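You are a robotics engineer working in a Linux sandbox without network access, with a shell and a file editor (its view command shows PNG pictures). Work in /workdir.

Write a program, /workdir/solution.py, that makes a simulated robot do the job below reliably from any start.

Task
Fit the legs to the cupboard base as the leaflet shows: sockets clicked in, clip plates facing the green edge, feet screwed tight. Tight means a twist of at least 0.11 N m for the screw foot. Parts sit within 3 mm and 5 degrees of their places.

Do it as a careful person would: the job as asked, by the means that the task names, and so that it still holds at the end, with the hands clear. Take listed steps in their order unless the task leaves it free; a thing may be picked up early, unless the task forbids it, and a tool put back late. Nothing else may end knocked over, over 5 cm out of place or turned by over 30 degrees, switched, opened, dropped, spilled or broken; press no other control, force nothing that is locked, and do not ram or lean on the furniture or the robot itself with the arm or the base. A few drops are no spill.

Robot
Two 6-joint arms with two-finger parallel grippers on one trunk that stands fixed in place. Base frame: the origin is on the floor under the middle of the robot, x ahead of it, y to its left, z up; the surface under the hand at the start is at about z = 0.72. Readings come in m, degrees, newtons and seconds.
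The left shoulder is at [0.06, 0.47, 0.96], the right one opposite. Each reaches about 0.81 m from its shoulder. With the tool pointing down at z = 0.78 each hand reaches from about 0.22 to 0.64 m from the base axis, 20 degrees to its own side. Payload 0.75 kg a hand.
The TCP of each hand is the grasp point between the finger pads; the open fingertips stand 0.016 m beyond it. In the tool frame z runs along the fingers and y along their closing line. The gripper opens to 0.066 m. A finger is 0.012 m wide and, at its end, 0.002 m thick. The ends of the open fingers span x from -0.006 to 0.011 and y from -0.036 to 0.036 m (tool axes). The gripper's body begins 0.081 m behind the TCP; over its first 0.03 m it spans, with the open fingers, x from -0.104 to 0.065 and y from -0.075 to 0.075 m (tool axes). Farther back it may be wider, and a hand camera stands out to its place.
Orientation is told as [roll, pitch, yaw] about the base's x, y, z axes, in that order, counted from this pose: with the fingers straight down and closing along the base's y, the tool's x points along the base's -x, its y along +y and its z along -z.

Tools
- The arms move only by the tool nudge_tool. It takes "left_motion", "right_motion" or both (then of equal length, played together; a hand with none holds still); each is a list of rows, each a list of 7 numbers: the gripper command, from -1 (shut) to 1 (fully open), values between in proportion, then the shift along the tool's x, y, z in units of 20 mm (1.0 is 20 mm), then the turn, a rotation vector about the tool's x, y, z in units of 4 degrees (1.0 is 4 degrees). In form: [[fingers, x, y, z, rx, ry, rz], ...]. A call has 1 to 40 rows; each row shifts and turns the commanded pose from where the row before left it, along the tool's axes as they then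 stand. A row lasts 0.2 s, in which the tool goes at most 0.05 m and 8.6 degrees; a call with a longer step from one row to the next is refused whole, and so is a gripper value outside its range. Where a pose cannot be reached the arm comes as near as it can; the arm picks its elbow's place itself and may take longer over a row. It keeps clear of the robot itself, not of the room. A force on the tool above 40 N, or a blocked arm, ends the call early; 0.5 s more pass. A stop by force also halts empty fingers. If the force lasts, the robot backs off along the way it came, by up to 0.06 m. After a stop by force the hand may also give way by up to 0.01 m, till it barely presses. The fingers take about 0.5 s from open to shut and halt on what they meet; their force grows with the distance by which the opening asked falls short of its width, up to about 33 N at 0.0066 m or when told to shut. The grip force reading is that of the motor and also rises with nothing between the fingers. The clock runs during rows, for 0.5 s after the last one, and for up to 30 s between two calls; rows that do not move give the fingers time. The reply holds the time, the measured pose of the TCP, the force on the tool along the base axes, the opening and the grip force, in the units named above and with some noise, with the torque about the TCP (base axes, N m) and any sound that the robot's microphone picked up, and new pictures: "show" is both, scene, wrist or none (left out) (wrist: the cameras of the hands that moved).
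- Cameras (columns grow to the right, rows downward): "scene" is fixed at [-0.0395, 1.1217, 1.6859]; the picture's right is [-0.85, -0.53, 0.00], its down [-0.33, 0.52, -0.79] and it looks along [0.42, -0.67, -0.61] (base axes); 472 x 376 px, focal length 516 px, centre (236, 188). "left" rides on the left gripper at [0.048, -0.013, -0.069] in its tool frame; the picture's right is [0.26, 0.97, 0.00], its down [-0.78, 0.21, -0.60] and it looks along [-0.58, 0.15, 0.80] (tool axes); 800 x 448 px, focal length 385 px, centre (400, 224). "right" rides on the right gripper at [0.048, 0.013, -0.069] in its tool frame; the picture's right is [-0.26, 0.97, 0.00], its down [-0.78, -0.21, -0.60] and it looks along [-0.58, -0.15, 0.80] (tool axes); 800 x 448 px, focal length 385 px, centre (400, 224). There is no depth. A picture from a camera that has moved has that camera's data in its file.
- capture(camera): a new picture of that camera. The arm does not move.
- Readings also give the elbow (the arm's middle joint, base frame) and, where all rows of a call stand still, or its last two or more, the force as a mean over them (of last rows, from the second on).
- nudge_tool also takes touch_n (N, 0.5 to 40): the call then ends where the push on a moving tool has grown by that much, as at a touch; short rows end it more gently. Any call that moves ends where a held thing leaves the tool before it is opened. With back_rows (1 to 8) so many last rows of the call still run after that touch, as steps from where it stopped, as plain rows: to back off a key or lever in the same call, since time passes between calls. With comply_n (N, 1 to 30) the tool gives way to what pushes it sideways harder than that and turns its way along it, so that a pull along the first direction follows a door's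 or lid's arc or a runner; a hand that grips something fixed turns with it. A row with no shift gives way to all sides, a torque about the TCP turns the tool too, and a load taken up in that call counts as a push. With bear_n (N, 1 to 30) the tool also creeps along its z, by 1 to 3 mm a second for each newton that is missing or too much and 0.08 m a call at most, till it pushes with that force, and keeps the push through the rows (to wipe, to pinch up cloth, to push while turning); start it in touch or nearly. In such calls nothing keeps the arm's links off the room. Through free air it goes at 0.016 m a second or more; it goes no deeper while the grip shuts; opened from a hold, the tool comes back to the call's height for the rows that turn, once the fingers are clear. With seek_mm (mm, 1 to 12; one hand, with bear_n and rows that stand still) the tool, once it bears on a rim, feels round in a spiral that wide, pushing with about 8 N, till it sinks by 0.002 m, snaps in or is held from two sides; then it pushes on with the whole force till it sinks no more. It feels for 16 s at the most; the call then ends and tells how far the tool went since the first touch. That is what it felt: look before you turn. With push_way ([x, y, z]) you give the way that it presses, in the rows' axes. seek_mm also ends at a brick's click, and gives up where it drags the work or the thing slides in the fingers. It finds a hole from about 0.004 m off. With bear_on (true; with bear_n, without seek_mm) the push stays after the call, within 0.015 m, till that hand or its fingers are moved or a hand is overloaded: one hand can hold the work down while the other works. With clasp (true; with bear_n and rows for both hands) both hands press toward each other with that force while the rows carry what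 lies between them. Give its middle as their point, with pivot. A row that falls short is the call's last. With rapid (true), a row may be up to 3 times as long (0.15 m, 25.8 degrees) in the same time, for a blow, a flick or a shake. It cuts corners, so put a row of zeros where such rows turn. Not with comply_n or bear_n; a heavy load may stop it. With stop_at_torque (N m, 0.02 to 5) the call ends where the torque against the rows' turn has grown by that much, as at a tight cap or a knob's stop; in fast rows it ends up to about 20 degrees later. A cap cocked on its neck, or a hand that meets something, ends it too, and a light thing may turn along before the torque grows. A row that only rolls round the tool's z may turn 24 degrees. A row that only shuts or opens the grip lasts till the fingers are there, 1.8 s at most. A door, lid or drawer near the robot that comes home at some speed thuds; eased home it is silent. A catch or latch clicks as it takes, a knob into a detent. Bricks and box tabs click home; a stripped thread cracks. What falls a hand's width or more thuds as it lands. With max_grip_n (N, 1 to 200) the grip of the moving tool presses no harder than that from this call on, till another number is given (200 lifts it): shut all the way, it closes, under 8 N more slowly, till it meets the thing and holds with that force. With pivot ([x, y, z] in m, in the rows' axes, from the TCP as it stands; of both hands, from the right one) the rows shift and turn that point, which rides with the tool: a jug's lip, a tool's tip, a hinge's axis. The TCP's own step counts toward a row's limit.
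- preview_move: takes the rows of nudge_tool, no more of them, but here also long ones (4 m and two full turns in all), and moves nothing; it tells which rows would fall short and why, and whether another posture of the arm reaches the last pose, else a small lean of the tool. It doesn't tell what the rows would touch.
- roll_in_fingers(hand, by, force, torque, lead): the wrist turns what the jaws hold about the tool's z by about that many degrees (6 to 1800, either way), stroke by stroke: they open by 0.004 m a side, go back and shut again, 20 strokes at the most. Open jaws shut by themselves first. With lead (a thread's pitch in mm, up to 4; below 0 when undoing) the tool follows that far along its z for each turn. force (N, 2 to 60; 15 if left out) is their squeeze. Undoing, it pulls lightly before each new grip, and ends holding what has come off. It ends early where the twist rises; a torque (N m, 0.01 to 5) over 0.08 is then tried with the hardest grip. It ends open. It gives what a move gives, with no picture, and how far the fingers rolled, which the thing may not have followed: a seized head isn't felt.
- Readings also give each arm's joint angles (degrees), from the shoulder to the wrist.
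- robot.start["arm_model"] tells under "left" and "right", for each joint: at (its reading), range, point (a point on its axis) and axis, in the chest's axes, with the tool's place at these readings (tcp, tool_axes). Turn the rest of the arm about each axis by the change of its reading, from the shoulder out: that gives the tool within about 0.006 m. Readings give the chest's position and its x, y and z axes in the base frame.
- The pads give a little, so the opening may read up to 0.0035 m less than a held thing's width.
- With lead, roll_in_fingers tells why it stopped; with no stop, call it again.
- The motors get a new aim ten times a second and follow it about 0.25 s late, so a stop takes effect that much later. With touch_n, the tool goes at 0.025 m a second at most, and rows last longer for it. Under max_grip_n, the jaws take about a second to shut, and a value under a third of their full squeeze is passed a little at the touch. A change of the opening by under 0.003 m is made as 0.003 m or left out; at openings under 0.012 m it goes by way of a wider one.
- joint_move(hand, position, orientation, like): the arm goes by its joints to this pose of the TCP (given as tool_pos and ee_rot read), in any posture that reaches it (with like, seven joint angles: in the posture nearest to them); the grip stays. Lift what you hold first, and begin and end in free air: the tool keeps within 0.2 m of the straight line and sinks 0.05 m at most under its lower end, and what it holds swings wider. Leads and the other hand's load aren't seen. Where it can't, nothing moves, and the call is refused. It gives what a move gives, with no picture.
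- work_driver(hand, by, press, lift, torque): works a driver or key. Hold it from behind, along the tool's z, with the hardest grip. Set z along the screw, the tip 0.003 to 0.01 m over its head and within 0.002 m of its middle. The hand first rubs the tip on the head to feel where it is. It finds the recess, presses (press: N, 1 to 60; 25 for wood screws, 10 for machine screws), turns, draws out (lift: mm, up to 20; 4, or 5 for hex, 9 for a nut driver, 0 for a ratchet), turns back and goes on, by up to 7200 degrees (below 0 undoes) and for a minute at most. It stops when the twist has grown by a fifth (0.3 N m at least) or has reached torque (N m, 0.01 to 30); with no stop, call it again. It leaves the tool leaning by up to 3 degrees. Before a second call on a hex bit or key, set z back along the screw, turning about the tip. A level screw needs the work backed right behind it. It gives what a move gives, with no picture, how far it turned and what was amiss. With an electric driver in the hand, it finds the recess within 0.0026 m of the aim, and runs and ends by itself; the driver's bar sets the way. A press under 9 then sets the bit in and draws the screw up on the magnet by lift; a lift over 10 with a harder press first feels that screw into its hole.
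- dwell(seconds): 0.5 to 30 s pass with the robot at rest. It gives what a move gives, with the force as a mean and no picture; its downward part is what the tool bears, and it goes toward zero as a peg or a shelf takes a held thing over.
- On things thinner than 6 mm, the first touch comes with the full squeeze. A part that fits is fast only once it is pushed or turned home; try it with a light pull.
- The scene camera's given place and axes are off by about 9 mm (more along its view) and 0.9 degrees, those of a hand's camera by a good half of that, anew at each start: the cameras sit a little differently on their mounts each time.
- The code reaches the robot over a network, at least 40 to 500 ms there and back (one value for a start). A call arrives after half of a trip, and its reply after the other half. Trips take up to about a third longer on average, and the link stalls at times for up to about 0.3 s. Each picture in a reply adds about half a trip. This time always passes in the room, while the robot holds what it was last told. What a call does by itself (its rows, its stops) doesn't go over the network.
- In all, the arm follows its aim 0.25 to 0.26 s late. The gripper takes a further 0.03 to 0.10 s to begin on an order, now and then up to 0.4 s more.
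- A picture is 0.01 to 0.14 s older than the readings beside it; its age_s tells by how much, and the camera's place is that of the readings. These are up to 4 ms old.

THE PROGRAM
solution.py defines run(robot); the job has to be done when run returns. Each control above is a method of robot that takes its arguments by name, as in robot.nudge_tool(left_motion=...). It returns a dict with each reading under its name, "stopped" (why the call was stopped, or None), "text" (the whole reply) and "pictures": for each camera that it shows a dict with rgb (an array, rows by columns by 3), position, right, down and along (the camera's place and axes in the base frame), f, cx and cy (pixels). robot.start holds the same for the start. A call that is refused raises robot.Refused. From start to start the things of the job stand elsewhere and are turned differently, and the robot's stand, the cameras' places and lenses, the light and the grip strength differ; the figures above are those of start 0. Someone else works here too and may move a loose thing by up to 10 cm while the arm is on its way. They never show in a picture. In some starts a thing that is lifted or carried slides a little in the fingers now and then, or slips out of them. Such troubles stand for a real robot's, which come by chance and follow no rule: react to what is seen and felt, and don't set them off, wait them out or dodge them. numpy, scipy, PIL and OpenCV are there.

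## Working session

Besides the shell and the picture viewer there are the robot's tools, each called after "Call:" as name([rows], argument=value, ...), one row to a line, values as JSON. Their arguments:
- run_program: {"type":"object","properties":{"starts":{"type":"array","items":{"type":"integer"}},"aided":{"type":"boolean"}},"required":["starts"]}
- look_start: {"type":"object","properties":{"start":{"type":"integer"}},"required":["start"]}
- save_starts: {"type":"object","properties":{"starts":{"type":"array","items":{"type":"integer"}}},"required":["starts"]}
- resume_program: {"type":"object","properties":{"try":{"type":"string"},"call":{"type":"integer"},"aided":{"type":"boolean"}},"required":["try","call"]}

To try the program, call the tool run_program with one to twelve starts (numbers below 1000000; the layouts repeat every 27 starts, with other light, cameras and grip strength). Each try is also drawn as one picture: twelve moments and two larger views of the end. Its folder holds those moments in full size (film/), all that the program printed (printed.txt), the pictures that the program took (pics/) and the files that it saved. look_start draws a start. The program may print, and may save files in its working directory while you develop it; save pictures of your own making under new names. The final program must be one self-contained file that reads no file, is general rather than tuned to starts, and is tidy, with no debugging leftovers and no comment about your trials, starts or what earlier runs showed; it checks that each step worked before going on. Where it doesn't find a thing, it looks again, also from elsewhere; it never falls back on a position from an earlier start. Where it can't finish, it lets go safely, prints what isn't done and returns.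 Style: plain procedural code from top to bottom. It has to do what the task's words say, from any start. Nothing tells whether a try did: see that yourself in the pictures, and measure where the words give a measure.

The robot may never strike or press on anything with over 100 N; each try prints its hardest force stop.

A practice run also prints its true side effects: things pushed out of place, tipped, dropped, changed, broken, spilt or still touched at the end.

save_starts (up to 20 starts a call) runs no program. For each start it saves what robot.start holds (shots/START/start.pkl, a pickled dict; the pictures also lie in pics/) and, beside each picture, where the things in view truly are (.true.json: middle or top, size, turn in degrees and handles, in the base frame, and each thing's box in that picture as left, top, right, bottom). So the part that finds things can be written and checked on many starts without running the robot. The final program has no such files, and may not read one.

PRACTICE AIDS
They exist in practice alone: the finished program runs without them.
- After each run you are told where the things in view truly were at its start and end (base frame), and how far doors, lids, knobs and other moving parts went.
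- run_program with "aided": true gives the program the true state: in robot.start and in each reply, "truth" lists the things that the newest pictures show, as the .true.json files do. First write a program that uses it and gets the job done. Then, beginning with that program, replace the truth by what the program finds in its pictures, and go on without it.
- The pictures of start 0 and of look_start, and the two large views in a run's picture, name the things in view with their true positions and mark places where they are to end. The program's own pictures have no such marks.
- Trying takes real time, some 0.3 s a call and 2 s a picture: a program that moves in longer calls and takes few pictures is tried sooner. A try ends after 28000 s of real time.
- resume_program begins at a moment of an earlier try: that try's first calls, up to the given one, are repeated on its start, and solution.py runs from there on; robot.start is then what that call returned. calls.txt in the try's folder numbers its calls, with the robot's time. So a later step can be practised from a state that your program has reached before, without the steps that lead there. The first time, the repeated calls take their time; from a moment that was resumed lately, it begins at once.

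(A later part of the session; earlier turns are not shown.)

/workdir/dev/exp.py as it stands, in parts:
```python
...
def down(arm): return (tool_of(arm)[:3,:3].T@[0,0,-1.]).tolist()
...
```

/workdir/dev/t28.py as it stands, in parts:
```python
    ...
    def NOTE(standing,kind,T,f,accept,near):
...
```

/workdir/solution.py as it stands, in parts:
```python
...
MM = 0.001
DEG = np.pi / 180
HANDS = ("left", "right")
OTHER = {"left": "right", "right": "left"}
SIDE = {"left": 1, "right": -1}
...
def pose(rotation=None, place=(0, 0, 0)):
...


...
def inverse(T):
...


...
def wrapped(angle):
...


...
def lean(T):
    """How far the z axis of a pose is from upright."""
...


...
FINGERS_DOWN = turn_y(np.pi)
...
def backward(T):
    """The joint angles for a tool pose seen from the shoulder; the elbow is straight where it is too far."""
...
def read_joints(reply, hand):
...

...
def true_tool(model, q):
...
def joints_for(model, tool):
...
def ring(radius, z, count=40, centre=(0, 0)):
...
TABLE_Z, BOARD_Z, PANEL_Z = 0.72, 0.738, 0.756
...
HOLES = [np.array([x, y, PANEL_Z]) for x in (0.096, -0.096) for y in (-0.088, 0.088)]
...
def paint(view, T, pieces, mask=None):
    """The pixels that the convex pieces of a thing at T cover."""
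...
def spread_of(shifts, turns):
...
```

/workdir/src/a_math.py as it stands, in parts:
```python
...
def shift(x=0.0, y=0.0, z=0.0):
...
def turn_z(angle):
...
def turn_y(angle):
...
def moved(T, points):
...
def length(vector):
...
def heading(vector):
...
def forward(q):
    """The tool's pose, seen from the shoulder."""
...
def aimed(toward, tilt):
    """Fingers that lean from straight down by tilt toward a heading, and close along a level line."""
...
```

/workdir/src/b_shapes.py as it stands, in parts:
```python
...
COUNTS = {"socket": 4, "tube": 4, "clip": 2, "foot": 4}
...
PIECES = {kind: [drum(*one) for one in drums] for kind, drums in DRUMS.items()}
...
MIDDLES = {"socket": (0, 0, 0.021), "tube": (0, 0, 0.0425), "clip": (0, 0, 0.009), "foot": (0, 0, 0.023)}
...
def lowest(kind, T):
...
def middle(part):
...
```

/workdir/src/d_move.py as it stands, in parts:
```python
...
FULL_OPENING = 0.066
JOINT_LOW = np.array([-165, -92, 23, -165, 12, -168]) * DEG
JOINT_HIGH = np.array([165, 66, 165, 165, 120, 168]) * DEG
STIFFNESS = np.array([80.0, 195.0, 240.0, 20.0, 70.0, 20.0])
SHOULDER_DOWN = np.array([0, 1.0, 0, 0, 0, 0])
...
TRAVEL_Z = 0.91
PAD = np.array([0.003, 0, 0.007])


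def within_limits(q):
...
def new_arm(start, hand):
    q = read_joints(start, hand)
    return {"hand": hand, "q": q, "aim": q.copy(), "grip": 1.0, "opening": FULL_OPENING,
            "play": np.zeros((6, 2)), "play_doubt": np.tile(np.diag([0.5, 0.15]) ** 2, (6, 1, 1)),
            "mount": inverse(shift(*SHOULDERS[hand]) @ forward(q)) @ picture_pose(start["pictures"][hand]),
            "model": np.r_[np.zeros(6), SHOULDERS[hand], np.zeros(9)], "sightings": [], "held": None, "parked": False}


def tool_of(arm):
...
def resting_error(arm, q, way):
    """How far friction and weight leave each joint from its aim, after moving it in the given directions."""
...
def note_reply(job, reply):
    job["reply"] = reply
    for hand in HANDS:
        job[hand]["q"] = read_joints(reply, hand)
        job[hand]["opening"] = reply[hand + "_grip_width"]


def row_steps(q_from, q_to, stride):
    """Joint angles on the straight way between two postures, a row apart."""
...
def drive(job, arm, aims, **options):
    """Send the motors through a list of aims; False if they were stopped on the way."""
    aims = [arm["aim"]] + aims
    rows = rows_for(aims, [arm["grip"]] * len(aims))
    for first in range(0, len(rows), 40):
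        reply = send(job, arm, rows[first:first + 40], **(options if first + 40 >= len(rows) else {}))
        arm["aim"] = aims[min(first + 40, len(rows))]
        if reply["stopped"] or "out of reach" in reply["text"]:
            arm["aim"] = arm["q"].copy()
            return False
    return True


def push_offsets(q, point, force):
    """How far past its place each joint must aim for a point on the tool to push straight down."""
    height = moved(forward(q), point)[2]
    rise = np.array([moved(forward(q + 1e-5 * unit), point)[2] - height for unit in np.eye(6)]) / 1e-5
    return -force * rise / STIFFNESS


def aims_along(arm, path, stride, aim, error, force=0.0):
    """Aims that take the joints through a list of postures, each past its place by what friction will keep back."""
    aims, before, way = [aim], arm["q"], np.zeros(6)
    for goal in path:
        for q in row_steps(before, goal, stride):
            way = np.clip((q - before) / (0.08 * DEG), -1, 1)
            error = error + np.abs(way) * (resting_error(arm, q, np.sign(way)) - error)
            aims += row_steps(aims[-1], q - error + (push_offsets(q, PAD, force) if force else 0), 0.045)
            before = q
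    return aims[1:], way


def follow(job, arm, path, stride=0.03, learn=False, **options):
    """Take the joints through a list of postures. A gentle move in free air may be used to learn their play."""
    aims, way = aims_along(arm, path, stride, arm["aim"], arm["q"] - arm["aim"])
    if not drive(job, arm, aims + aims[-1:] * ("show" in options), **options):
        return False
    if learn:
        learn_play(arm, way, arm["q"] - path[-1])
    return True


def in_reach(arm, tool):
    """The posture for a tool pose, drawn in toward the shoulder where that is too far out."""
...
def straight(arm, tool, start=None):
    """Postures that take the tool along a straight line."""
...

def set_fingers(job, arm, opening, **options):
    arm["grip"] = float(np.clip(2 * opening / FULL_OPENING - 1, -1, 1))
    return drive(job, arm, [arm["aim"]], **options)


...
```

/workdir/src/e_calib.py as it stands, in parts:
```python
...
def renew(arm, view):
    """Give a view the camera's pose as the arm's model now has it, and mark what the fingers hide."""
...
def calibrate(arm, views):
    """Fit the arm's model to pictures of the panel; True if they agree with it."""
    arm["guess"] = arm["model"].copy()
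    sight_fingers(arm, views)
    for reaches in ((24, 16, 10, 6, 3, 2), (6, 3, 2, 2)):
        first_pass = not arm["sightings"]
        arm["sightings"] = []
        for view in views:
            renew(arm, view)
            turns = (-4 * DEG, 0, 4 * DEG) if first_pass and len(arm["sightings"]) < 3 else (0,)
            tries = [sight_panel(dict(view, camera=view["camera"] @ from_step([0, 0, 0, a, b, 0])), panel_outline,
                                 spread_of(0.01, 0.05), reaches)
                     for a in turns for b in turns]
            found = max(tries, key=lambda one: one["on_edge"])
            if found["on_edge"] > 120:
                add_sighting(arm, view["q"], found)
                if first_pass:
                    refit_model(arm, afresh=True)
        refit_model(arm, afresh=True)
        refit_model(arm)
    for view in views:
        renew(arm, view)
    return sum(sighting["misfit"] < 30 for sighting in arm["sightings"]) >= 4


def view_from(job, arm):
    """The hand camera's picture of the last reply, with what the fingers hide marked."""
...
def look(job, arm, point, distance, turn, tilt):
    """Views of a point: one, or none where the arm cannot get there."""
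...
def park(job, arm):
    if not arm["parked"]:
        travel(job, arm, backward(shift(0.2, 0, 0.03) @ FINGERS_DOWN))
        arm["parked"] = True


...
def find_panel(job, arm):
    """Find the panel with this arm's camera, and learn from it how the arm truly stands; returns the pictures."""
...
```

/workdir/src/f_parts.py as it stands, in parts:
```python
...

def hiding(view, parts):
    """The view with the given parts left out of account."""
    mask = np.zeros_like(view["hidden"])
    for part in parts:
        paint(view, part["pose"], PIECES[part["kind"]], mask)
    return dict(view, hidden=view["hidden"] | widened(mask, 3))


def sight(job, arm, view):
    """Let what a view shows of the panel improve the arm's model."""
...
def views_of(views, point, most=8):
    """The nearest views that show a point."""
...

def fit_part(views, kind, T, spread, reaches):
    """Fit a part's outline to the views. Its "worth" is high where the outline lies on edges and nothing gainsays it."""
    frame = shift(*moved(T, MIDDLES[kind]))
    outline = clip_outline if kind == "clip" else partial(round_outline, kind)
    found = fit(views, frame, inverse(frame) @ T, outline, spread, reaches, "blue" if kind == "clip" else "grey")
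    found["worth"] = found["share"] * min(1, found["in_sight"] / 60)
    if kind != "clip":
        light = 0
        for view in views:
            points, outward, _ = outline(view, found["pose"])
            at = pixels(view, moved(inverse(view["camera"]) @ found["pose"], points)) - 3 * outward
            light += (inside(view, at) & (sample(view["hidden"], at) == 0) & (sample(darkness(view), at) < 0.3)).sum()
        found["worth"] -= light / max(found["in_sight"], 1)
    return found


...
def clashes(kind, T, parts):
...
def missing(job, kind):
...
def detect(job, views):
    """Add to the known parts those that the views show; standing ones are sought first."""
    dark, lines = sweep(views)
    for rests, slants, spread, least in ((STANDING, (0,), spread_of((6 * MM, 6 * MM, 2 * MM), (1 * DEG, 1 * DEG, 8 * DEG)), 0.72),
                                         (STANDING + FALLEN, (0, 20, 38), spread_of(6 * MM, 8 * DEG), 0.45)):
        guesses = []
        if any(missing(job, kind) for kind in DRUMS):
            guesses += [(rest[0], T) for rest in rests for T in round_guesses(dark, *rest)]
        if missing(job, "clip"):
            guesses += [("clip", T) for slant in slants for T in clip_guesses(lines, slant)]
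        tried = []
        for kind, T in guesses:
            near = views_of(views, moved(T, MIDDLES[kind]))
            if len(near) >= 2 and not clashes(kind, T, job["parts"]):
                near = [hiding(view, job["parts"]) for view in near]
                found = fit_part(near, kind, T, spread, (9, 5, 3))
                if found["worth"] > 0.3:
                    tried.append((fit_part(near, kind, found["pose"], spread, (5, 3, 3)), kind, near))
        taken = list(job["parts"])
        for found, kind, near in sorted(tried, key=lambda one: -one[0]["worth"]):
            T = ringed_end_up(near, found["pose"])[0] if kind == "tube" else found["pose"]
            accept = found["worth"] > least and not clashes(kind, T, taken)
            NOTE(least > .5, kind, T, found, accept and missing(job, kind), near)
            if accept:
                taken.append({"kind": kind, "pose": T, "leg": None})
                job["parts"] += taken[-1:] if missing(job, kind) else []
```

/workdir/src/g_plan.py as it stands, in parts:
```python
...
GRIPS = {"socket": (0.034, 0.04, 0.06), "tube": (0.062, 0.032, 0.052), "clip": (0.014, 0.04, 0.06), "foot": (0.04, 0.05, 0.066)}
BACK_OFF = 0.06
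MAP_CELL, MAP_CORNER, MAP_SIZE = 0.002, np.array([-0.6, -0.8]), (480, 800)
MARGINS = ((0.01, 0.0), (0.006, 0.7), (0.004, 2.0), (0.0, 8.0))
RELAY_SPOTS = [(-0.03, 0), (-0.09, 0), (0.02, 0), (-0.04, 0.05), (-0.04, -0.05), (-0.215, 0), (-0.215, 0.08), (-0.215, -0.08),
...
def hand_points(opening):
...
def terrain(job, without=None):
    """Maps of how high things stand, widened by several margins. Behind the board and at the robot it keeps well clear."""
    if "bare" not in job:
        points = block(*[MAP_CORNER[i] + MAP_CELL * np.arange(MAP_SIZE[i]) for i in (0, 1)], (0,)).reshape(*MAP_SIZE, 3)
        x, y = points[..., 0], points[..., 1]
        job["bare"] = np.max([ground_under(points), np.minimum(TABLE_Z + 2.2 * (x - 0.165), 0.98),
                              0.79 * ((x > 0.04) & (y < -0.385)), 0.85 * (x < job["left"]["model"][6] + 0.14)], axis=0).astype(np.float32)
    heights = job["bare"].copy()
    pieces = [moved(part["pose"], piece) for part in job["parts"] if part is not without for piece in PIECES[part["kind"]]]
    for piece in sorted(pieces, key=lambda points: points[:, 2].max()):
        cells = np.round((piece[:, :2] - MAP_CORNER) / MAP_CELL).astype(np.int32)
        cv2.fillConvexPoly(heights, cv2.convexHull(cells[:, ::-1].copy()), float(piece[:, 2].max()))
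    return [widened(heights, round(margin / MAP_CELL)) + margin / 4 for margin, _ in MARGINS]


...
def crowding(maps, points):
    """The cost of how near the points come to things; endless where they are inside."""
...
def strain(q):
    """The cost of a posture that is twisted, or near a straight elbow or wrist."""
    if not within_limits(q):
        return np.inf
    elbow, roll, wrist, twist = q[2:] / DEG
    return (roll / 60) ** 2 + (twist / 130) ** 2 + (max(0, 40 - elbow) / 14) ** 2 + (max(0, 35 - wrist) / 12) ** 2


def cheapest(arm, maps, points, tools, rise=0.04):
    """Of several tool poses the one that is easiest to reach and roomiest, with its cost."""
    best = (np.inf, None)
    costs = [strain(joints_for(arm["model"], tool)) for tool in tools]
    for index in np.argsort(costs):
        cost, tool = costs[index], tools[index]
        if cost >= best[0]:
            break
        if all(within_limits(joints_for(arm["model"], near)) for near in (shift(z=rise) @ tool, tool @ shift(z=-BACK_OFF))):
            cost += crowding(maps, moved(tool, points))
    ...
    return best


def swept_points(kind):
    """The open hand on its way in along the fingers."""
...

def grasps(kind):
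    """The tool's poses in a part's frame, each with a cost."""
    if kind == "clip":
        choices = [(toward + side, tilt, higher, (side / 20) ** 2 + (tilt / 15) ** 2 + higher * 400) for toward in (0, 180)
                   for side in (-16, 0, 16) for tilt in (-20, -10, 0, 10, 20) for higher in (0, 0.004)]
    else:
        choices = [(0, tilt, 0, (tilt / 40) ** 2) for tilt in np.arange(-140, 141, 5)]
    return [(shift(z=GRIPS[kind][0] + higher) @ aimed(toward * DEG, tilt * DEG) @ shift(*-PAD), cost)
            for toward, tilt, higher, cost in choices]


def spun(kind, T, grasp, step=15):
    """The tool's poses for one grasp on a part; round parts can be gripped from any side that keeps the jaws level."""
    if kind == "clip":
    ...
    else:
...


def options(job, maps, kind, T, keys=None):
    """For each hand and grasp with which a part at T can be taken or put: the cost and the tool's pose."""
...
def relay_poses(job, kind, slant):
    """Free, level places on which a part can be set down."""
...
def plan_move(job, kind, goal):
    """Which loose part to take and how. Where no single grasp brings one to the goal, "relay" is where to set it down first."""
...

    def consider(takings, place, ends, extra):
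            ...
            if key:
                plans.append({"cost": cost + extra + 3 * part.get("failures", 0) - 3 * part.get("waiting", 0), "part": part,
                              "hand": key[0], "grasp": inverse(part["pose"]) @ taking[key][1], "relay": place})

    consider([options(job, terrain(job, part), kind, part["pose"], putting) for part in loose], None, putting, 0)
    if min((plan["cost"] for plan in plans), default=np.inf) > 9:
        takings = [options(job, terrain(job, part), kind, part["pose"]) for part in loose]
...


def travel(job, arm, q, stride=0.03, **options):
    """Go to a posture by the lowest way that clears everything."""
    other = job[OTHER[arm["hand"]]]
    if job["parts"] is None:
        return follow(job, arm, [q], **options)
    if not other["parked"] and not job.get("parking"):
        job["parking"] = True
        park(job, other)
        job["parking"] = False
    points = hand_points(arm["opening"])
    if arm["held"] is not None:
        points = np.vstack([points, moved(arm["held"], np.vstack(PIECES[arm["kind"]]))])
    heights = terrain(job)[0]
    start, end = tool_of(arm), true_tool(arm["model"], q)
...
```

View /workdir/pics/m1.png

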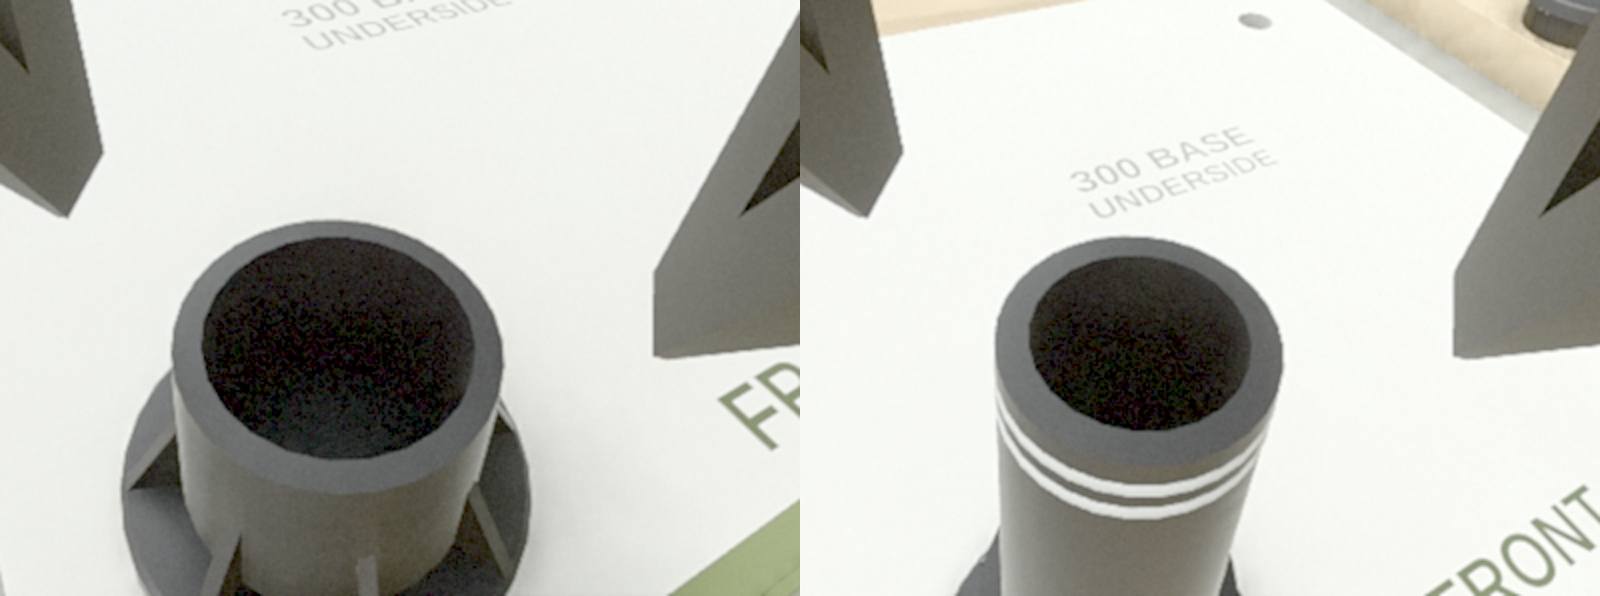

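```bash
cd /workdir; python - <<'E'
import re
p='src/d_move.py'; s=open(p).read()
s=s.replace("JOINT_LOW = np.array([-165, -92, 23, -165, 12, -168]) * DEG\nJOINT_HIGH = np.array([165, 66, 165, 165, 120, 168]) * DEG",
"JOINT_LOW = np.array([-165, -92, 23, -165, 9, -168]) * DEG\nJOINT_HIGH = np.array([165, 68.5, 165, 165, 120, 168]) * DEG\nAIM_LOW = np.array([-174, -103, 16, -174, 4, -174]) * DEG\nAIM_HIGH = np.array([174, 69.6, 175, 174, 125, 174]) * DEG")
s=s.replace('''    aims = [arm["aim"]] + aims
    rows''','''    aims = [arm["aim"]] + [np.clip(aim, AIM_LOW, AIM_HIGH) for aim in aims]
    rows''')
s=s.replace('''def push_offsets(q, point, force):
    """How far past its place each joint must aim for a point on the tool to push straight down."""
    height = moved(forward(q), point)[2]
    rise = np.array([moved(forward(q + 1e-5 * unit), point)[2] - height for unit in np.eye(6)]) / 1e-5
    return -force * rise / STIFFNESS
''','''def push_offsets(q, force):
    """How far past its place each joint must aim for the finger pads to push with a force."""
    here = moved(forward(q), PAD)
    return np.array([moved(forward(q + 1e-5 * unit), PAD) - here for unit in np.eye(6)]) / 1e-5 @ force / STIFFNESS
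''')
s=s.replace("def aims_along(arm, path, stride, aim, error, force=0.0):","def aims_along(arm, path, stride, error, force=None):")
s=s.replace("    aims, before, way = [aim], arm[\"q\"], np.zeros(6)","    aims, before, way = [arm[\"aim\"]], arm[\"q\"], np.zeros(6)")
s=s.replace("(push_offsets(q, PAD, force) if force else 0)","(0 if force is None else push_offsets(q, force))")
s=s.replace('aims_along(arm, path, stride, arm["aim"], arm["q"] - arm["aim"])','aims_along(arm, path, stride, arm["q"] - arm["aim"])')
s=s[:s.index("def set_fingers")]+'''def backed_off(arm, tool):
    """The tool drawn back along its fingers, and set steeper where the wrist would else come straight."""
    toward = heading(tool[:3, 2])
    for steeper in np.arange(0, 21, 5) * DEG:
        back = tool @ shift(z=-BACK_OFF)
        back[:3, :3] = (turn_z(toward) @ turn_y(steeper) @ turn_z(-toward) @ tool)[:3, :3]
        q = in_reach(arm, back)
        if within_limits(q) and q[4] > 15 * DEG:
            break
    return back


def grip_for(opening):
    return float(np.clip(2 * opening / FULL_OPENING - 1, -1, 1))


def set_fingers(job, arm, opening, **options):
    arm["grip"] = grip_for(opening)
    return drive(job, arm, [arm["aim"]], **options)


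def miss_of(arm, tool, point=PAD):
    return moved(tool_of(arm), point) - moved(tool, point)


def settle(job, arm, tool, point=PAD, within=1.0 * MM, tries=4):
    """In free air, correct the joints till a point that rides with the tool stands at its place."""
    for left in range(tries, -1, -1):
        miss = miss_of(arm, tool, point)
        if length(miss[:2]) < within and abs(miss[2]) < within + 1.5 * MM:
            return True
        if not left or not follow(job, arm, [in_reach(arm, tool)], stride=0.008, learn=length(miss) < 0.008):
            return False


def ease(job, arm):
    """Take the load off the joints without moving them."""
    return drive(job, arm, row_steps(arm["aim"], arm["q"] - resting_error(arm, arm["q"], np.zeros(6)), 0.012))
'''
s=s.replace("PAD = np.array([0.003, 0, 0.007])\n","BACK_OFF = 0.06\nPAD = np.array([0.003, 0, 0.007])\n")
s=s.replace('"sightings": [], "held": None, "parked": False}','"sightings": [], "part": None, "parked": False}')
open(p,'w').write(s)

p='src/g_plan.py'; s=open(p).read()
s=s.replace("BACK_OFF = 0.06\n","")
s=s.replace('''    """The cost of a posture that is twisted, or near a straight elbow or wrist."""''','''    """The cost of a posture that is twisted, stooping, or near a straight elbow or wrist."""''')
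s=s.replace('''    elbow, roll, wrist, twist = q[2:] / DEG
    return (roll / 60) ** 2 + (twist / 130) ** 2 + (max(0, 40 - elbow) / 14) ** 2 + (max(0, 35 - wrist) / 12) ** 2''',
'''    shoulder, elbow, roll, wrist, twist = q[1:] / DEG
    return length([max(0, shoulder - 62) / 3, max(0, 40 - elbow) / 14, roll / 60, max(0, 35 - wrist) / 12, twist / 130]) ** 2''')
s=s.replace("for near in (shift(z=rise) @ tool, tool @ shift(z=-BACK_OFF))):","for near in (shift(z=rise) @ tool, backed_off(arm, tool))):")
a=s.index("def grasps(kind)"); b=s.index("def spun(")
s=s[:a]+'''def grasps(kind):
    """The tool's poses in a part's frame, each with a cost. A grip by the very fingertips reaches a little farther."""
    if kind == "clip":
        choices = [(toward + side, tilt, higher, 0, (side / 20) ** 2 + (tilt / 15) ** 2 + higher * 400) for toward in (0, 180)
                   for side in (-16, 0, 16) for tilt in (-20, -10, 0, 10, 20) for higher in (0, 0.004)]
    else:
        choices = [(0, tilt, 0, 0, (tilt / 40) ** 2) for tilt in np.arange(-140, 141, 5)]
        choices += [(0, tilt, 0.002, 0.005, (tilt / 40) ** 2 + 3) for tilt in (45, 47.5, 50, 52.5, 55, 57.5) if kind != "foot"]
    return [(shift(z=GRIPS[kind][0] + higher) @ aimed(toward * DEG, tilt * DEG) @ shift(*-PAD) @ shift(z=-short), cost)
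            for toward, tilt, higher, short, cost in choices]


'''+s[b:]
s=s.replace("def spun(kind, T, grasp, step=15):","def spun(kind, T, grasp, step=10):")
s=s.replace('''    if arm["held"] is not None:
        points = np.vstack([points, moved(arm["held"], np.vstack(PIECES[arm["kind"]]))])''','''    if arm["part"]:
        points = np.vstack([points, moved(arm["held"], np.vstack(PIECES[arm["part"]["kind"]]))])''')
s=s.replace("    if min((plan[\"cost\"] for plan in plans), default=np.inf) > 9:","    if putting and min((plan[\"cost\"] for plan in plans), default=np.inf) > 9:")
open(p,'w').write(s)
p='src/f_parts.py'; s=open(p).read()
s=s.replace('''            accept = found["worth"] > least and not clashes(kind, T, taken)
            NOTE(least > .5, kind, T, found, accept and missing(job, kind), near)
            if accept:
                taken.append({"kind": kind, "pose": T, "leg": None})''','''            if found["worth"] > least and not clashes(kind, T, taken):
                taken.append({"kind": kind, "pose": T, "leg": None, "fast": False, "failures": 0, "waiting": 0})''')
open(p,'w').write(s)
E
cd dev; python t30.py 4 18 3 0 | fold -w 230
```

```text
4 -0.09 9s s0l c5 t30 q3,35,-9 >[-40  50] s0r c-3 t20 q-1,51,6; s1l c12 t50 q-52,82,112; s2l c4 t15 q-6,57,18 >[-215    0] s2r c-3 t0 q1,53,5; s3l c1 t35 q-0,35,-2; t0r c3 t45 q-8,31,12; t1l c5 t50 q38,100,-130; t2l c7 t55 q38,97,
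-140; t3l c13 t90 q-1,52,-64 >[-101  173] t3l c1 t50 q-45,67,-62; c2r c1 t0 q1,36,90; c3r c3 t10 q7,49,-159; f0r c0 t20 q2,35,-2; f1r c3 t50 q-47,84,124; f2r c0 t10 q1,65,-1; f3r c0 t15 q2,60,-4;
18 0.11 9s s0l c7 t50 q47,81,-123; s1l c0 t20 q-0,47,-7; s2l c0 t5 q-3,54,2; s3l c0 t5 q-3,73,3; t0l c3 t45 q-14,92,-12; t1l c0 t15 q5,32,-23; t2l c0 t5 q-3,39,-2; t3l c0 t0 q-3,37,-4; c2r c3 t10 q6,69,55; c3r c7 t10 q-33,31,-76 >
[-215  -80] c3l c-3 t0 q-3,58,60; f0r c6 t55 q-85,37,117; f1r c4 t0 q-3,75,5 >[-215 -160] f1l c-3 t20 q-1,39,-5; f2r c0 t25 q-0,44,-1; f3r c6 t35 q-6,36,10 >[-215    0] f3l c-3 t0 q-3,50,6;
3 -0.04 8s s0l c5 t20 q-1,53,1 >[-40  50] s0r c-3 t25 q3,42,-5; s1l c4 t45 q48,71,-104; s2l c3 t40 q37,37,-58; s3l c0 t0 q-1,72,-2; t0r c0 t25 q-2,38,6; t1l c3 t40 q33,88,-129; t2l c2 t40 q31,87,-135; t3l c0 t0 q-1,41,2; c2r c1 t0
 q1,30,-21; c3r c14 t10 q-2,30,11 >[-215    0] c3l c-2 t0 q-1,73,-60; f0r c0 t25 q1,36,-0; f1r c6 t0 q1,65,2 >[-215  -80] f1l c-1 t40 q-46,40,75; f2r c0 t0 q1,59,4; f3r c0 t20 q-1,40,3;
0 0.11 9s s0l c7 t50 q-46,82,129; s1l c0 t15 q0,38,7; s2l c0 t5 q1,70,6; s3l c0 t10 q3,64,-3; t0l c3 t45 q8,109,11; t1l c0 t15 q-10,31,35; t2l c0 t5 q2,37,1; t3l c0 t5 q1,39,-2; c2r c3 t20 q5,79,18; c3r c5 t10 q2,47,-18 >[-215  -8
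0] c3l c-3 t0 q2,56,63; f0r c6 t55 q-84,39,113; f1r c4 t5 q-2,68,1 >[-215 -160] f1l c-3 t20 q4,38,-2; f2r c0 t25 q1,48,-5; f3r c6 t35 q-5,40,6 >[-215    0] f3l c-3 t0 q2,48,9;
```

```bash
cd /workdir; python - <<'E'
p='src/d_move.py'; s=open(p).read()
s=s.replace('''        job[hand]["q"] = read_joints(reply, hand)
        job[hand]["opening"] = reply[hand + "_grip_width"]
''','''        arm = job[hand]
        arm["q"], arm["opening"] = read_joints(reply, hand), reply[hand + "_grip_width"]
        if arm["part"]:
            arm["part"]["pose"] = tool_of(arm) @ arm["held"]
''')
s=s.replace('''def push_offsets(q, force):
    """How far past its place each joint must aim for the finger pads to push with a force."""
    here = moved(forward(q), PAD)
    return np.array([moved(forward(q + 1e-5 * unit), PAD) - here for unit in np.eye(6)]) / 1e-5 @ force / STIFFNESS
''','''def push_offsets(arm, q, force):
    """How far past its place each joint must aim for the finger pads to push with a force."""
    here, *beside = (moved(true_tool(arm["model"], q + 1e-5 * unit), PAD) for unit in np.eye(7, 6, -1))
    return (beside - here) / 1e-5 @ force / STIFFNESS
''')
s=s.replace("push_offsets(q, force))","push_offsets(arm, q, force))")
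open(p,'w').write(s)

p='src/f_parts.py'; s=open(p).read()
s=s.replace('''def fit_part(views, kind, T, spread, reaches):
    """Fit a part's outline to the views. Its "worth" is high where the outline lies on edges and nothing gainsays it."""
    frame = shift(*moved(T, MIDDLES[kind]))
''','''def fit_part(views, kind, T, spread, reaches, frame=None):
    """Fit a part's outline to the views. Its "worth" is high where the outline lies on edges and nothing gainsays it."""
    frame = shift(*moved(T, MIDDLES[kind])) if frame is None else frame
''')
s=s.replace('''def hiding(view, parts):
    """The view with the given parts left out of account."""
    mask = np.zeros_like(view["hidden"])
    for part in parts:
        paint(view, part["pose"], PIECES[part["kind"]], mask)
''','''def hiding(view, parts, but=None):
    """The view with the given parts left out of account."""
    mask = np.zeros_like(view["hidden"])
    for part in parts:
        if part is not but:
            paint(view, part["pose"], PIECES[part["kind"]], mask)
''')
s+='''

def sight_part(job, views, part, spread, frame=None, reaches=(16, 10, 5, 3, 2)):
    """Correct a part's pose from views of it; False if they don't show it there."""
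    others = [other for other in job["parts"] if part["kind"] != "clip" or other["leg"] is None or other["leg"] != part["leg"]]
    found = fit_part([hiding(view, others, part) for view in views], part["kind"], part["pose"], spread, reaches, frame)
    if found["worth"] > 0.45:
        part["pose"] = found["pose"]
    return found["worth"] > 0.45


def sight_resting(job, views, part):
    """As sight_part, for a part that is loose on the bench or sits on a leg."""
    if part["leg"] is None:
        tilt = 1.5 * DEG if lean(part["pose"]) < 8 * DEG else 5 * DEG
        return sight_part(job, views, part, spread_of((5 * MM, 5 * MM, 2 * MM), (tilt, tilt, 8 * DEG)))
    spread = spread_of((0.6 * MM, 0.6 * MM, 3 * MM), (2.5 * DEG, 2.5 * DEG, 8 * DEG))
    return sight_part(job, views, part, spread, shift(*HOLES[part["leg"]]))


def forget(job, part):
    job["parts"] = [other for other in job["parts"] if other is not part]


SURVEY_LOOKS = [((-0.14, 0.27), 0.33, -35, 0), ((0.05, 0.25), 0.3, -25, 5), ((-0.14, 0.25), 0.33, 45, 0), ((0.04, 0.24), 0.3, 40, 5),
                ((-0.17, 0.05), 0.33, 35, 0), ((-0.17, 0.05), 0.33, -25, -8), ((-0.14, -0.15), 0.36, -10, 20)]
WIDER_LOOKS = [((0.05, 0.4), 0.3, 0, 10), ((-0.1, 0.4), 0.3, -40, 0), ((-0.24, 0.36), 0.3, 20, -15), ((-0.25, 0.22), 0.3, -30, -15),
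               ((-0.25, 0.1), 0.3, 10, -15), ((-0.25, -0.02), 0.3, -20, -5), ((-0.05, 0.18), 0.28, 0, 0), ((0.08, 0.05), 0.3, 10, 25)]


def looks_with(job, arm, looks):
    """Views from a list of looks that are told for the left arm, and mirrored for the right."""
    return [sight(job, arm, view) for (x, y), distance, turn, tilt in looks
            for view in look(job, arm, (x, y * SIDE[arm["hand"]], 0.77), distance, turn, tilt)]


def search(job, near=None, views=()):
    """Look for the parts that are missing: first round a place, then over the whole bench. True if all are known."""
    views = list(views)
    rounds = [[(hand, looks) for hand in HANDS] for looks in (SURVEY_LOOKS, WIDER_LOOKS)]
    if near is not None:
        rounds.insert(0, [(hand, [((near[0], near[1] * SIDE[hand]), 0.34, turn, tilt) for turn, tilt in ((-40, 0), (0, 15), (45, 0))])
                          for hand in HANDS if near[1] * SIDE[hand] > -0.12])
    for one in rounds:
        for hand, looks in one:
            views += looks_with(job, job[hand], looks)
        for view in views:
            renew(job[view["hand"]], view)
        for part in job["parts"]:
            shown = views_of(views, middle(part))
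            if part["leg"] is None and len(shown) > 2 and not sight_resting(job, shown, part):
                forget(job, part)
        detect(job, views)
        if not any(missing(job, kind) for kind in COUNTS):
            return True
    return False
'''
open(p,'w').write(s)

p='src/g_plan.py'; s=open(p).read()
s=s.replace('3 * part.get("failures", 0) - 3 * part.get("waiting", 0)','3 * (part["failures"] - part["waiting"])')
s=s.replace('''    other = job[OTHER[arm["hand"]]]
    if job["parts"] is None:
        return follow(job, arm, [q], **options)
    if not other["parked"] and not job.get("parking"):
        job["parking"] = True
        park(job, other)
        job["parking"] = False
''','''    if q is not PARKED:
        park(job, job[OTHER[arm["hand"]]])
    if "guess" not in arm:
        return follow(job, arm, [q], **options)
''')
s=s.replace('heights = terrain(job)[0]','heights = terrain(job, arm["part"])[0]')
s=s.replace('''0.85 * (x < job["left"]["model"][6] + 0.14)]''','''0.85 * (x < job["right"]["model"][6] + 0.14)]''')
open(p,'w').write(s)

p='src/e_calib.py'; s=open(p).read()
s=s.replace("travel(job, arm, backward(shift(0.2, 0, 0.03) @ FINGERS_DOWN))","travel(job, arm, PARKED)")
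s=s.replace('''        arm["sightings"] = []
        views = look(''','''        arm["sightings"] = []
        arm.pop("guess", None)
        views = look(''')
open(p,'w').write(s)
p='src/d_move.py'; s=open(p).read()
s=s.replace("BACK_OFF = 0.06\n","BACK_OFF = 0.06\nPARKED = backward(shift(0.2, 0, 0.03) @ FINGERS_DOWN)\n")
open(p,'w').write(s)
E
cat > src/h_work.py <<'E'


# ---------------------------------------------------------------- taking and putting parts

# For each kind: how high over its hole it comes to rest when put in, how far it slides to get there, and what carries it.
SEATS = {"socket": (-0.01, 0.01, None), "tube": (0.004, 0.028, "socket"), "clip": (0.032, 0.057, "tube"), "foot": (0.075, 0.014, "tube")}
HOVER = 0.025
GAP = 0.004
PECKS = np.vstack([np.zeros((2, 3)), ring(1.6 * MM, 0, 4)[[0, 2, 1, 3]], ring(2.8 * MM, 0, 7)])


def on_leg(job, kind, leg):
    return next((part for part in job["parts"] if part["kind"] == kind and part["leg"] == leg), None)


def way_in(job, kind, leg):
    """A part's poses where it first meets a leg and where it comes to rest, on the axis of what carries it."""
    height, slide, carrier = SEATS[kind]
    axis = on_leg(job, carrier, leg)["pose"] if carrier else shift(*HOLES[leg])
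    return [shift(*moved(axis, (0, 0, PANEL_Z + z - axis[2, 3]))[:2], PANEL_Z + z) @ turn_z(np.pi) for z in (height + slide, height)]


def fresh_view(job, arm):
    return sight(job, arm, view_from(job, arm))


def find_again(job, arm, part):
    """Look for a part that the last picture didn't show at its place: from two more sides, then all about."""
    views = [sight(job, arm, view) for turn in (-30, 30) for view in look(job, arm, middle(part), 0.24, turn, 10)]
    if not sight_resting(job, views, part):
        forget(job, part)
        search(job, middle(part), views)


def holding(arm):
    return arm["opening"] > 0.014


def take_hold(job, arm, part, grasp):
    """Come up to a part, look at it, and shut the fingers on it. False where it isn't there or isn't gripped."""
    _, width, opening = GRIPS[part["kind"]]
    arm["grip"] = grip_for(opening)
    if not travel(job, arm, in_reach(arm, backed_off(arm, part["pose"] @ grasp)), show="wrist"):
        return False
    if not sight_resting(job, [fresh_view(job, arm)], part):
        find_again(job, arm, part)
        return False
    tool = part["pose"] @ grasp
    there = (follow(job, arm, straight(arm, tool @ shift(z=-0.012)), stride=0.012)
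             and follow(job, arm, straight(arm, tool), stride=0.005) and length(miss_of(arm, tool)) < 0.008)
    if there:
        settle(job, arm, tool, within=1.5 * MM, tries=2)
        set_fingers(job, arm, 0)
    if not there or not width - 0.008 < arm["opening"] < width + 0.004:
        draw_back(job, arm, opening)
        find_again(job, arm, part)
        return False
    held = inverse(tool_of(arm)) @ part["pose"]
    arm.update(part=part, held=shift(y=-moved(held, (0, 0, GRIPS[part["kind"]][0]))[1]) @ held)
    return True


def draw_back(job, arm, opening):
    """Open the fingers, and draw them back to where the camera sees what they held."""
    ease(job, arm)
    arm["part"] = None
    set_fingers(job, arm, opening)
    return follow(job, arm, straight(arm, backed_off(arm, tool_of(arm))), stride=0.012, show="wrist")


def let_go(job, arm):
    """Release the held part, and see where it has come to rest."""
    part = arm["part"]
    if not draw_back(job, arm, GRIPS[part["kind"]][2]) or not sight_resting(job, [fresh_view(job, arm)], part):
        find_again(job, arm, part)


def sight_held(job, arm):
    """Correct how the part lies in the fingers from the newest picture; it may have slid or swung between them."""
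    part, view = arm["part"], fresh_view(job, arm)
    pads = tool_of(arm) @ shift(*PAD)
    spread = spread_of((4 * MM, 0.8 * MM, 4 * MM), (2 * DEG, 7 * DEG, 2 * DEG))
    for step in [(0, 0)] + list(product((0, 8 * MM, 16 * MM), (-15 * DEG, 0, 15 * DEG))):
        part["pose"] = shift(z=-step[0]) @ pads @ turn_y(step[1]) @ shift(*-PAD) @ arm["held"]
        if sight_part(job, [view], part, spread, pads):
            arm["held"] = inverse(tool_of(arm)) @ part["pose"]
            return view
    part["pose"] = tool_of(arm) @ arm["held"]
    return view


def best_tool(job, arm, goal):
    """The cost and the tool's pose for bringing the held part to a goal."""
    kind = arm["part"]["kind"]
    return cheapest(arm, terrain(job, arm["part"]), swept_points(kind), spun(kind, goal, inverse(arm["held"])))


def hover_over(job, arm, goal, rise):
    """Carry the held part to above a goal and look at it there. Returns the goal, spun as the hand will have it."""
    for _ in range(3):
        tool = best_tool(job, arm, goal)[1]
        if tool is None or not travel(job, arm, in_reach(arm, shift(z=rise + HOVER) @ tool), show="wrist") or not holding(arm):
            return None
        spun_goal = tool @ arm["held"]
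        sight_held(job, arm)
        if within_limits(joints_for(arm["model"], spun_goal @ inverse(arm["held"]))):
            return spun_goal
    return None


def carry_to(job, arm, T, stride, **options):
    """Take the held part straight to a pose."""
    return follow(job, arm, straight(arm, T @ inverse(arm["held"])), stride, **options) and holding(arm)


def set_down(job, arm, place):
    place = hover_over(job, arm, place, 0)
    if place is None or not carry_to(job, arm, shift(z=GAP) @ place, 0.008):
        return False
    settle(job, arm, shift(z=GAP) @ place @ inverse(arm["held"]), within=2 * MM, tries=2)
    carry_to(job, arm, shift(z=-2 * MM) @ place, 0.003)
    arm["part"]["waiting"] = 1
    let_go(job, arm)
    return True


def set_aside(job, arm):
    """Put the held part down on a free place: upright if that can be done, else as it is."""
    part, kind = arm["part"], arm["part"]["kind"]
    as_it_is = shift(*-middle(part)) @ part["pose"]
    places = relay_poses(job, kind, 0)
    places = sorted(places, key=lambda T: best_tool(job, arm, T)[0])[:2] + [
        shift(*moved(T, MIDDLES[kind])[:2], lowest(kind, T) - lowest(kind, as_it_is)) @ as_it_is for T in places]
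    return any(holding(arm) and set_down(job, arm, place) for place in places)


def press_home(job, arm, seat, forces):
    """Press the held part down ever harder, steering the fingers to stay over its seat. True at a click or when it is down."""
    tool, aside = seat @ inverse(arm["held"]), np.zeros(2)
    for force in forces:
        miss = miss_of(arm, tool)
        if arm["part"]["kind"] != "socket" and miss[2] < 2 * MM:
            return True
        aside = np.clip(aside - 1.2 * miss[:2], -0.008, 0.008)
        q = in_reach(arm, shift(*aside, miss[2] - 1 * MM) @ tool)
        aim = q - resting_error(arm, q, SHOULDER_DOWN) + push_offsets(arm, q, (0, 0, -force))
        drive(job, arm, row_steps(arm["aim"], aim, 0.012))
        if "snap" in job["reply"]["text"]:
            return True
    return False


def put_on_leg(job, arm, leg):
    """Lower the held part into its seat. Where it lands on the rim, lift it, look, and try a little to one side."""
    part, kind = arm["part"], arm["part"]["kind"]
    mouth, seat = way_in(job, kind, leg)
    spun_seat = hover_over(job, arm, seat, SEATS[kind][1])
    if spun_seat is None:
        return False
    mouth[:3, :3] = seat[:3, :3] = spun_seat[:3, :3]
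    for aside in PECKS:
        over = shift(*aside) @ mouth
        if not carry_to(job, arm, shift(z=GAP) @ over, 0.006, learn=True):
            return False
        settle(job, arm, shift(z=GAP) @ over @ inverse(arm["held"]), arm["held"][:3, 3], within=0.7 * MM)
        carry_to(job, arm, shift(z=-0.012 if kind == "socket" else -0.009) @ over, 0.004)
        if part["pose"][2, 3] < mouth[2, 3] - (2.5 if kind == "socket" else 4) * MM:
            break
        if not carry_to(job, arm, shift(z=0.012) @ over, 0.008, show="wrist"):
            return False
        sight_held(job, arm)
    else:
        return False
    if kind != "socket":
        carry_to(job, arm, seat, 0.006)
    part["fast"] = press_home(job, arm, seat, CLICK_FORCES if kind == "socket" else (3, 5, 7, 9)) and kind != "foot"
    part["leg"] = leg
    let_go(job, arm)
    return True


CLICK_FORCES = (10, 14, 18, 21, 24, 24, 27, 27, 30, 30, 30)


def bring(job, kind, leg):
    """Take a loose part to its leg, or to a place from which it can be taken there."""
    plan = plan_move(job, kind, way_in(job, kind, leg)[1])
    if plan is None:
        search(job)
        return
    arm, part = job[plan["hand"]], plan["part"]
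    part["failures"] += 1
    if not take_hold(job, arm, part, plan["grasp"]):
        return
    if carry_to(job, arm, shift(z=0.035) @ part["pose"], 0.006):
        if put_on_leg(job, arm, leg) if plan["relay"] is None else set_down(job, arm, plan["relay"]):
            part["failures"] -= 1
            return
    if not set_aside(job, arm):
        arm["part"] = None
        forget(job, part)
        search(job, middle(part))


def press_again(job, part):
    """Grip a part that isn't home on its leg, and press it down."""
    kind, seat = part["kind"], way_in(job, part["kind"], part["leg"])[1]
    choices = options(job, terrain(job, part), kind, part["pose"])
    if choices:
        hand, index = min(choices, key=lambda key: choices[key][0])
        arm = job[hand]
        if take_hold(job, arm, part, inverse(part["pose"]) @ choices[hand, index][1]):
            seat = seat if kind == "clip" else seat @ turn_z(heading((inverse(seat) @ part["pose"])[:3, 0]))
            part["fast"] = press_home(job, arm, seat, CLICK_FORCES if kind == "socket" else (3, 6, 9, 12, 15))
            let_go(job, arm)
E
cat > src/i_screw.py <<'E'


# ---------------------------------------------------------------- screwing the feet

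SCREWED_Z = PANEL_Z + 0.066
PITCH = 0.003
FOOT_RIM = 0.0425


def stroke_tool(centre, toward, tilt):
    return shift(*centre) @ aimed(toward, tilt) @ shift(*-PAD)


def plan_strokes(job, part):
    """The hand, its tilt and its headings, 5 degrees apart, for the longest clockwise stroke round a foot."""
    maps, points = terrain(job, part), hand_points(FULL_OPENING)
    low = np.r_[HOLES[part["leg"]][:2], SCREWED_Z + FOOT_RIM]
    plans = []
    for hand, tilt in product(HANDS, np.arange(0, 66, 5) * DEG):
        arm = job[hand]
        toward, headings = heading(low - arm["model"][6:9]), []
        for way in (1, -1):
            for turn in np.arange(0, 121, 5) * DEG * way:
                tools = [stroke_tool(low + (0, 0, up), toward + turn, tilt) for up in (0, 0.012)]
                if max(strain(joints_for(arm["model"], tool)) for tool in tools) > 7 or crowding(maps, moved(tools[0], points)) > 2:
                    break
                headings.append(toward + turn)
        plans.append((len(headings) - tilt / (10 * DEG), hand, tilt, sorted(set(headings), reverse=True)))
    return max(plans, key=lambda plan: plan[0])[1:]


def screw_in(job, part):
    """Turn a foot down its thread stroke by stroke, watching it sink, and then on with a hard press till it is tight."""
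    hand, tilt, headings = plan_strokes(job, part)
    arm, hole = job[hand], HOLES[part["leg"]]
    if len(headings) < 4:
        return
    arm["grip"] = 1.0
    span, force, tightened, heights = headings[0] - headings[-1], 9.0, 0.0, []
    first = stroke_tool(moved(part["pose"], (0, 0, FOOT_RIM)), headings[0], tilt)
    if not travel(job, arm, in_reach(arm, shift(z=0.035) @ first), show="wrist"):
        return
    for _ in range(60):
        if "pictures" in job["reply"] and job["reply"]["pictures"]:
            if not sight_resting(job, [fresh_view(job, arm)], part):
                break
            heights.append(part["pose"][2, 3])
        rim = moved(part["pose"], (0, 0, FOOT_RIM))
        rim[:2] = (rim[:2] + hole[:2]) / 2
        tools = [stroke_tool(rim - (0, 0, PITCH * (headings[0] - toward) / (2 * np.pi)), toward, tilt) for toward in headings]
        if length(miss_of(arm, tools[0])) > 0.008:
            follow(job, arm, straight(arm, tools[0]), stride=0.008)
        settle(job, arm, tools[0], within=1.5 * MM, tries=2)
        set_fingers(job, arm, 0)
        if not 0.042 < arm["opening"] < 0.054:
            break
        down = heights[-1] < SCREWED_Z + 1.5 * MM
        path = [in_reach(arm, tool) for tool in tools]
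        error = resting_error(arm, path[0], SHOULDER_DOWN)
        drive(job, arm, aims_along(arm, path[:1] + path, 0.02, error, (0, 0, -(22 if down else force)))[0])
        ease(job, arm)
        tightened += span * down
        if tightened > 400 * DEG:
            part["fast"] = True
            break
        set_fingers(job, arm, FULL_OPENING)
        follow(job, arm, path[::-1], show="wrist")
    arm["held"] = np.eye(4)
    draw_back(job, arm, FULL_OPENING)
    if not sight_resting(job, [fresh_view(job, arm)], part):
        find_again(job, arm, part)
E
cat > src/j_run.py <<'E'


# ---------------------------------------------------------------- the job

LEGS = ("back right", "back left", "front right", "front left")
STEPS = [(kind, leg) for kind in COUNTS for leg in range(4 - COUNTS[kind], 4)]


def get_bearings(job):
    """Find the panel with both cameras, then the parts."""
    views = []
    for hand in HANDS[::-1]:
        seen = find_panel(job, job[hand])
        if not seen:
            return False
        views += seen
    search(job, views=views)
    return True


def fit_one(job, kind, leg):
    for _ in range(12):
        part = on_leg(job, kind, leg)
        if part is None:
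            bring(job, kind, leg)
        elif part["fast"]:
            return True
        elif kind == "foot":
            screw_in(job, part)
        else:
            press_again(job, part)
    return False


def run(robot):
    job = {"robot": robot, "reply": robot.start, "parts": [], **{hand: new_arm(robot.start, hand) for hand in HANDS}}
    if get_bearings(job):
        for kind, leg in STEPS:
            if not fit_one(job, kind, leg):
                break
    for hand in HANDS:
        park(job, job[hand])
E
cat > dev/log.py <<'E'


# ---- development logging (not part of the final program)
import pickle, time, sys, traceback
np.set_printoptions(suppress=True, linewidth=250, precision=1)
LOG=[]; FITS=[]; TR={'yb':None,'things':[]}; KN={'leg tube':'tube','leg socket':'socket','screw foot':'foot','plinth clip':'clip'}
HALF={'socket':(0,0,.021),'tube':(0,0,.0425),'foot':(0,0,.023),'clip':(.0065,0,.013)}
def say(*a):
    with open('say.txt','a') as f: print(*a,file=f)
def chain(n=2):
    f=sys._getframe(n); out=[]
    while f and f.f_code.co_name not in ('run','fit_one'):
        if not f.f_code.co_name.startswith(('w_','<')) and f.f_code.co_name not in ('drive','follow','send'): out.append(f.f_code.co_name)
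        f=f.f_back
    return '<'.join(out[:3])
def note_truth(r):
    if r.get('truth'):
        for t in r['truth']:
            if 'panel' in t['name'] and TR['yb'] is None: TR['yb']=t['centre'][1]; TR['xb']=t['centre'][0]
        if TR['yb'] is not None: TR['things']=[(KN[t['name']],np.array(t['centre'])-[TR['xb'],TR['yb'],0],t['yaw'],t['tilt']) for t in r['truth'] if t['name'] in KN]
def true_of(kind,T):
    c=moved(T,HALF[kind]); ts=[t for t in TR['things'] if t[0]==kind]
    if not ts: return ''
    t=min(ts,key=lambda t:length(t[1]-c))
    return f"TRUE {(t[1]*1e3).round().astype(int)} tilt {t[3]} yaw {t[2]} err {(c-t[1])*1e3}"+(f" dyaw {wrapped(heading(T[:3,0])-(t[2]-90)*DEG)/DEG:.0f}" if kind=='clip' else '')
def wrap(name):
    def deco(w):
        old=globals()[name]; globals()[name]=lambda *a,**k: w(old,*a,**k)
    return deco
@wrap('send')
def w_send(old,job,arm,rows,**o):
    q0=arm['q'].copy(); r=old(job,arm,rows,**o); h=arm['hand']; note_truth(r); c=chain(3)
    ex=[l[:150] for l in r['text'].split('\n') if not l.startswith(('t:','left_','right_','chest','left joints','right joints'))]
    LOG.append(dict({k:v for k,v in r.items() if k not in('pictures','text')},hand=h,tag=c,model=arm['model'].copy(),q=arm['q'].copy(),aim=None,n=len(rows),ex=ex))
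    say(f"#{len(LOG)} {c} {h[0]} t{r['t']:.0f} n{len(rows)}",moved(tool_of(arm),PAD)*1e3,'q',(arm['q']/DEG).round().astype(int),'F',np.round(r[h+'_wrist_force']).astype(int),'w%.1f'%(r[h+'_grip_width']*1e3),*(['low',arm['part']['pose'][:3,3]*1e3] if arm['part'] else []),r['stopped'] or '',ex or '')
    if DEV.get('states') and 'show' in o and c.startswith(('draw_back','travel<look')): pickle.dump({k:v for k,v in job.items() if k not in('robot','reply','bare')},open(f'state{len(LOG)}.pkl','wb'))
    return r
@wrap('drive')
def w_drive(old,job,arm,aims,**o):
    r=old(job,arm,aims,**o)
    if LOG: LOG[-1]['aim']=arm['aim'].copy()
    return r
@wrap('fit_part')
def w_fit_part(old,views,kind,T,*a,**k):
    f=old(views,kind,T,*a,**k); TR['fit']=f; return f
@wrap('sight_part')
def w_sight_part(old,job,views,part,spread,frame=None,*a,**k):
    T0=part['pose'].copy(); ok=old(job,views,part,spread,frame,*a,**k); f=TR['fit']; c=chain(3)
    if 'search' not in c or not ok:
        say(f"  see {c} {part['kind']} leg {part['leg']} {'ok' if ok else 'FAILED'} worth {f['worth']:.2f} {f['on_edge']}/{f['in_sight']} step",f['step']*np.repeat([1e3,1/DEG],3),f"lean {lean(f['pose'])/DEG:.1f}",true_of(part['kind'],f['pose']))
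    if len(views)==1:
        v=views[0]; FITS.append(dict(call=len(LOG),tag=c,kind=part['kind'],leg=part['leg'],before=T0,after=f['pose'],ok=ok,worth=f['worth'],spread=spread,frame=frame,truth=list(TR['things']),parts=[dict(p) for p in job['parts'] if p is not part],
            view=dict({k:v[k] for k in('camera','f','centre','q','opening','hand')},jpg=cv2.imencode('.jpg',np.clip(v['rgb'],0,255).astype('uint8'),[1,95])[1],hid=cv2.imencode('.png',v['hidden'])[1])))
    return ok
@wrap('plan_move')
def w_plan_move(old,job,kind,goal):
    t0=time.process_time(); p=old(job,kind,goal)
    say('PLAN',kind,goal[:2,3]*1e3,'cpu %.1f'%(time.process_time()-t0),*([p['hand'],'cost %.1f'%p['cost'],'tilt %.0f'%(np.arccos(-p['grasp'][2,2])/DEG),'from',middle(p['part'])*1e3,'relay',None if p['relay'] is None else p['relay'][:2,3]*1e3] if p else ['NONE']))
    return p
@wrap('search')
def w_search(old,job,near=None,views=()):
    say('SEARCH',chain(3),None if near is None else near*1e3); ok=old(job,near,views)
    say('FOUND',ok,*[f"{p['kind'][0]}{(middle(p)*1e3).round().astype(int)}{lean(p['pose'])/DEG:.0f}" for p in job['parts'] if p['leg'] is None]); return ok
@wrap('plan_strokes')
def w_plan_strokes(old,job,part):
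    p=old(job,part); say('STROKES',part['leg'],p[0],'tilt %.0f'%(p[1]/DEG),'span',5*len(p[2])-5); return p
@wrap('fit_one')
def w_fit_one(old,job,kind,leg):
    if (kind,leg)==DEV.get('until'): return False
    say('STEP',kind,leg); pickle.dump({k:v for k,v in job.items() if k not in('robot','reply','bare')},open(f'state{len(LOG)}.pkl','wb')); say('  state',len(LOG))
    ok=old(job,kind,leg); say('DONE' if ok else 'GAVE UP',kind,leg); return ok
DEV={}
_run=run
def run(robot):
    note_truth(robot.start)
    try: DEV.get('main',_run)(robot)
    except Exception: say(traceback.format_exc()); print(traceback.format_exc()[-600:])
    finally: pickle.dump((LOG,FITS),open('log.pkl','wb'))
E
cat > dev/mk.sh <<'E'
#!/bin/bash
# usage: mk.sh [extra python lines or files]
cd /workdir; cat src/[a-w]_*.py dev/log.py > solution.py
for a in "$@"; do if [ -f "$a" ]; then cat "$a" >> solution.py; else echo "$a" >> solution.py; fi; done
python -c "import ast;ast.parse(open('solution.py').read())" && python -m pyflakes solution.py 2>/dev/null | head
E
chmod +x dev/mk.sh; dev/mk.sh "DEV['until']=('tube',2)"; python -c "
import solution as s, numpy as np, pickle
print(s.PECKS*1e3, s.STEPS)"
```

```text
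[[ 0.   0.   0. ]
 [ 0.   0.   0. ]
 [ 1.6  0.   0. ]
 [-1.6  0.   0. ]
 [ 0.   1.6  0. ]
 [-0.  -1.6  0. ]
 [ 2.8  0.   0. ]
 [ 1.7  2.2  0. ]
 [-0.6  2.7  0. ]
 [-2.5  1.2  0. ]
 [-2.5 -1.2  0. ]
 [-0.6 -2.7  0. ]
 [ 1.7 -2.2  0. ]] [('socket', 0), ('socket', 1), ('socket', 2), ('socket', 3), ('tube', 0), ('tube', 1), ('tube', 2), ('tube', 3), ('clip', 2), ('clip', 3), ('foot', 0), ('foot', 1), ('foot', 2), ('foot', 3)]
```

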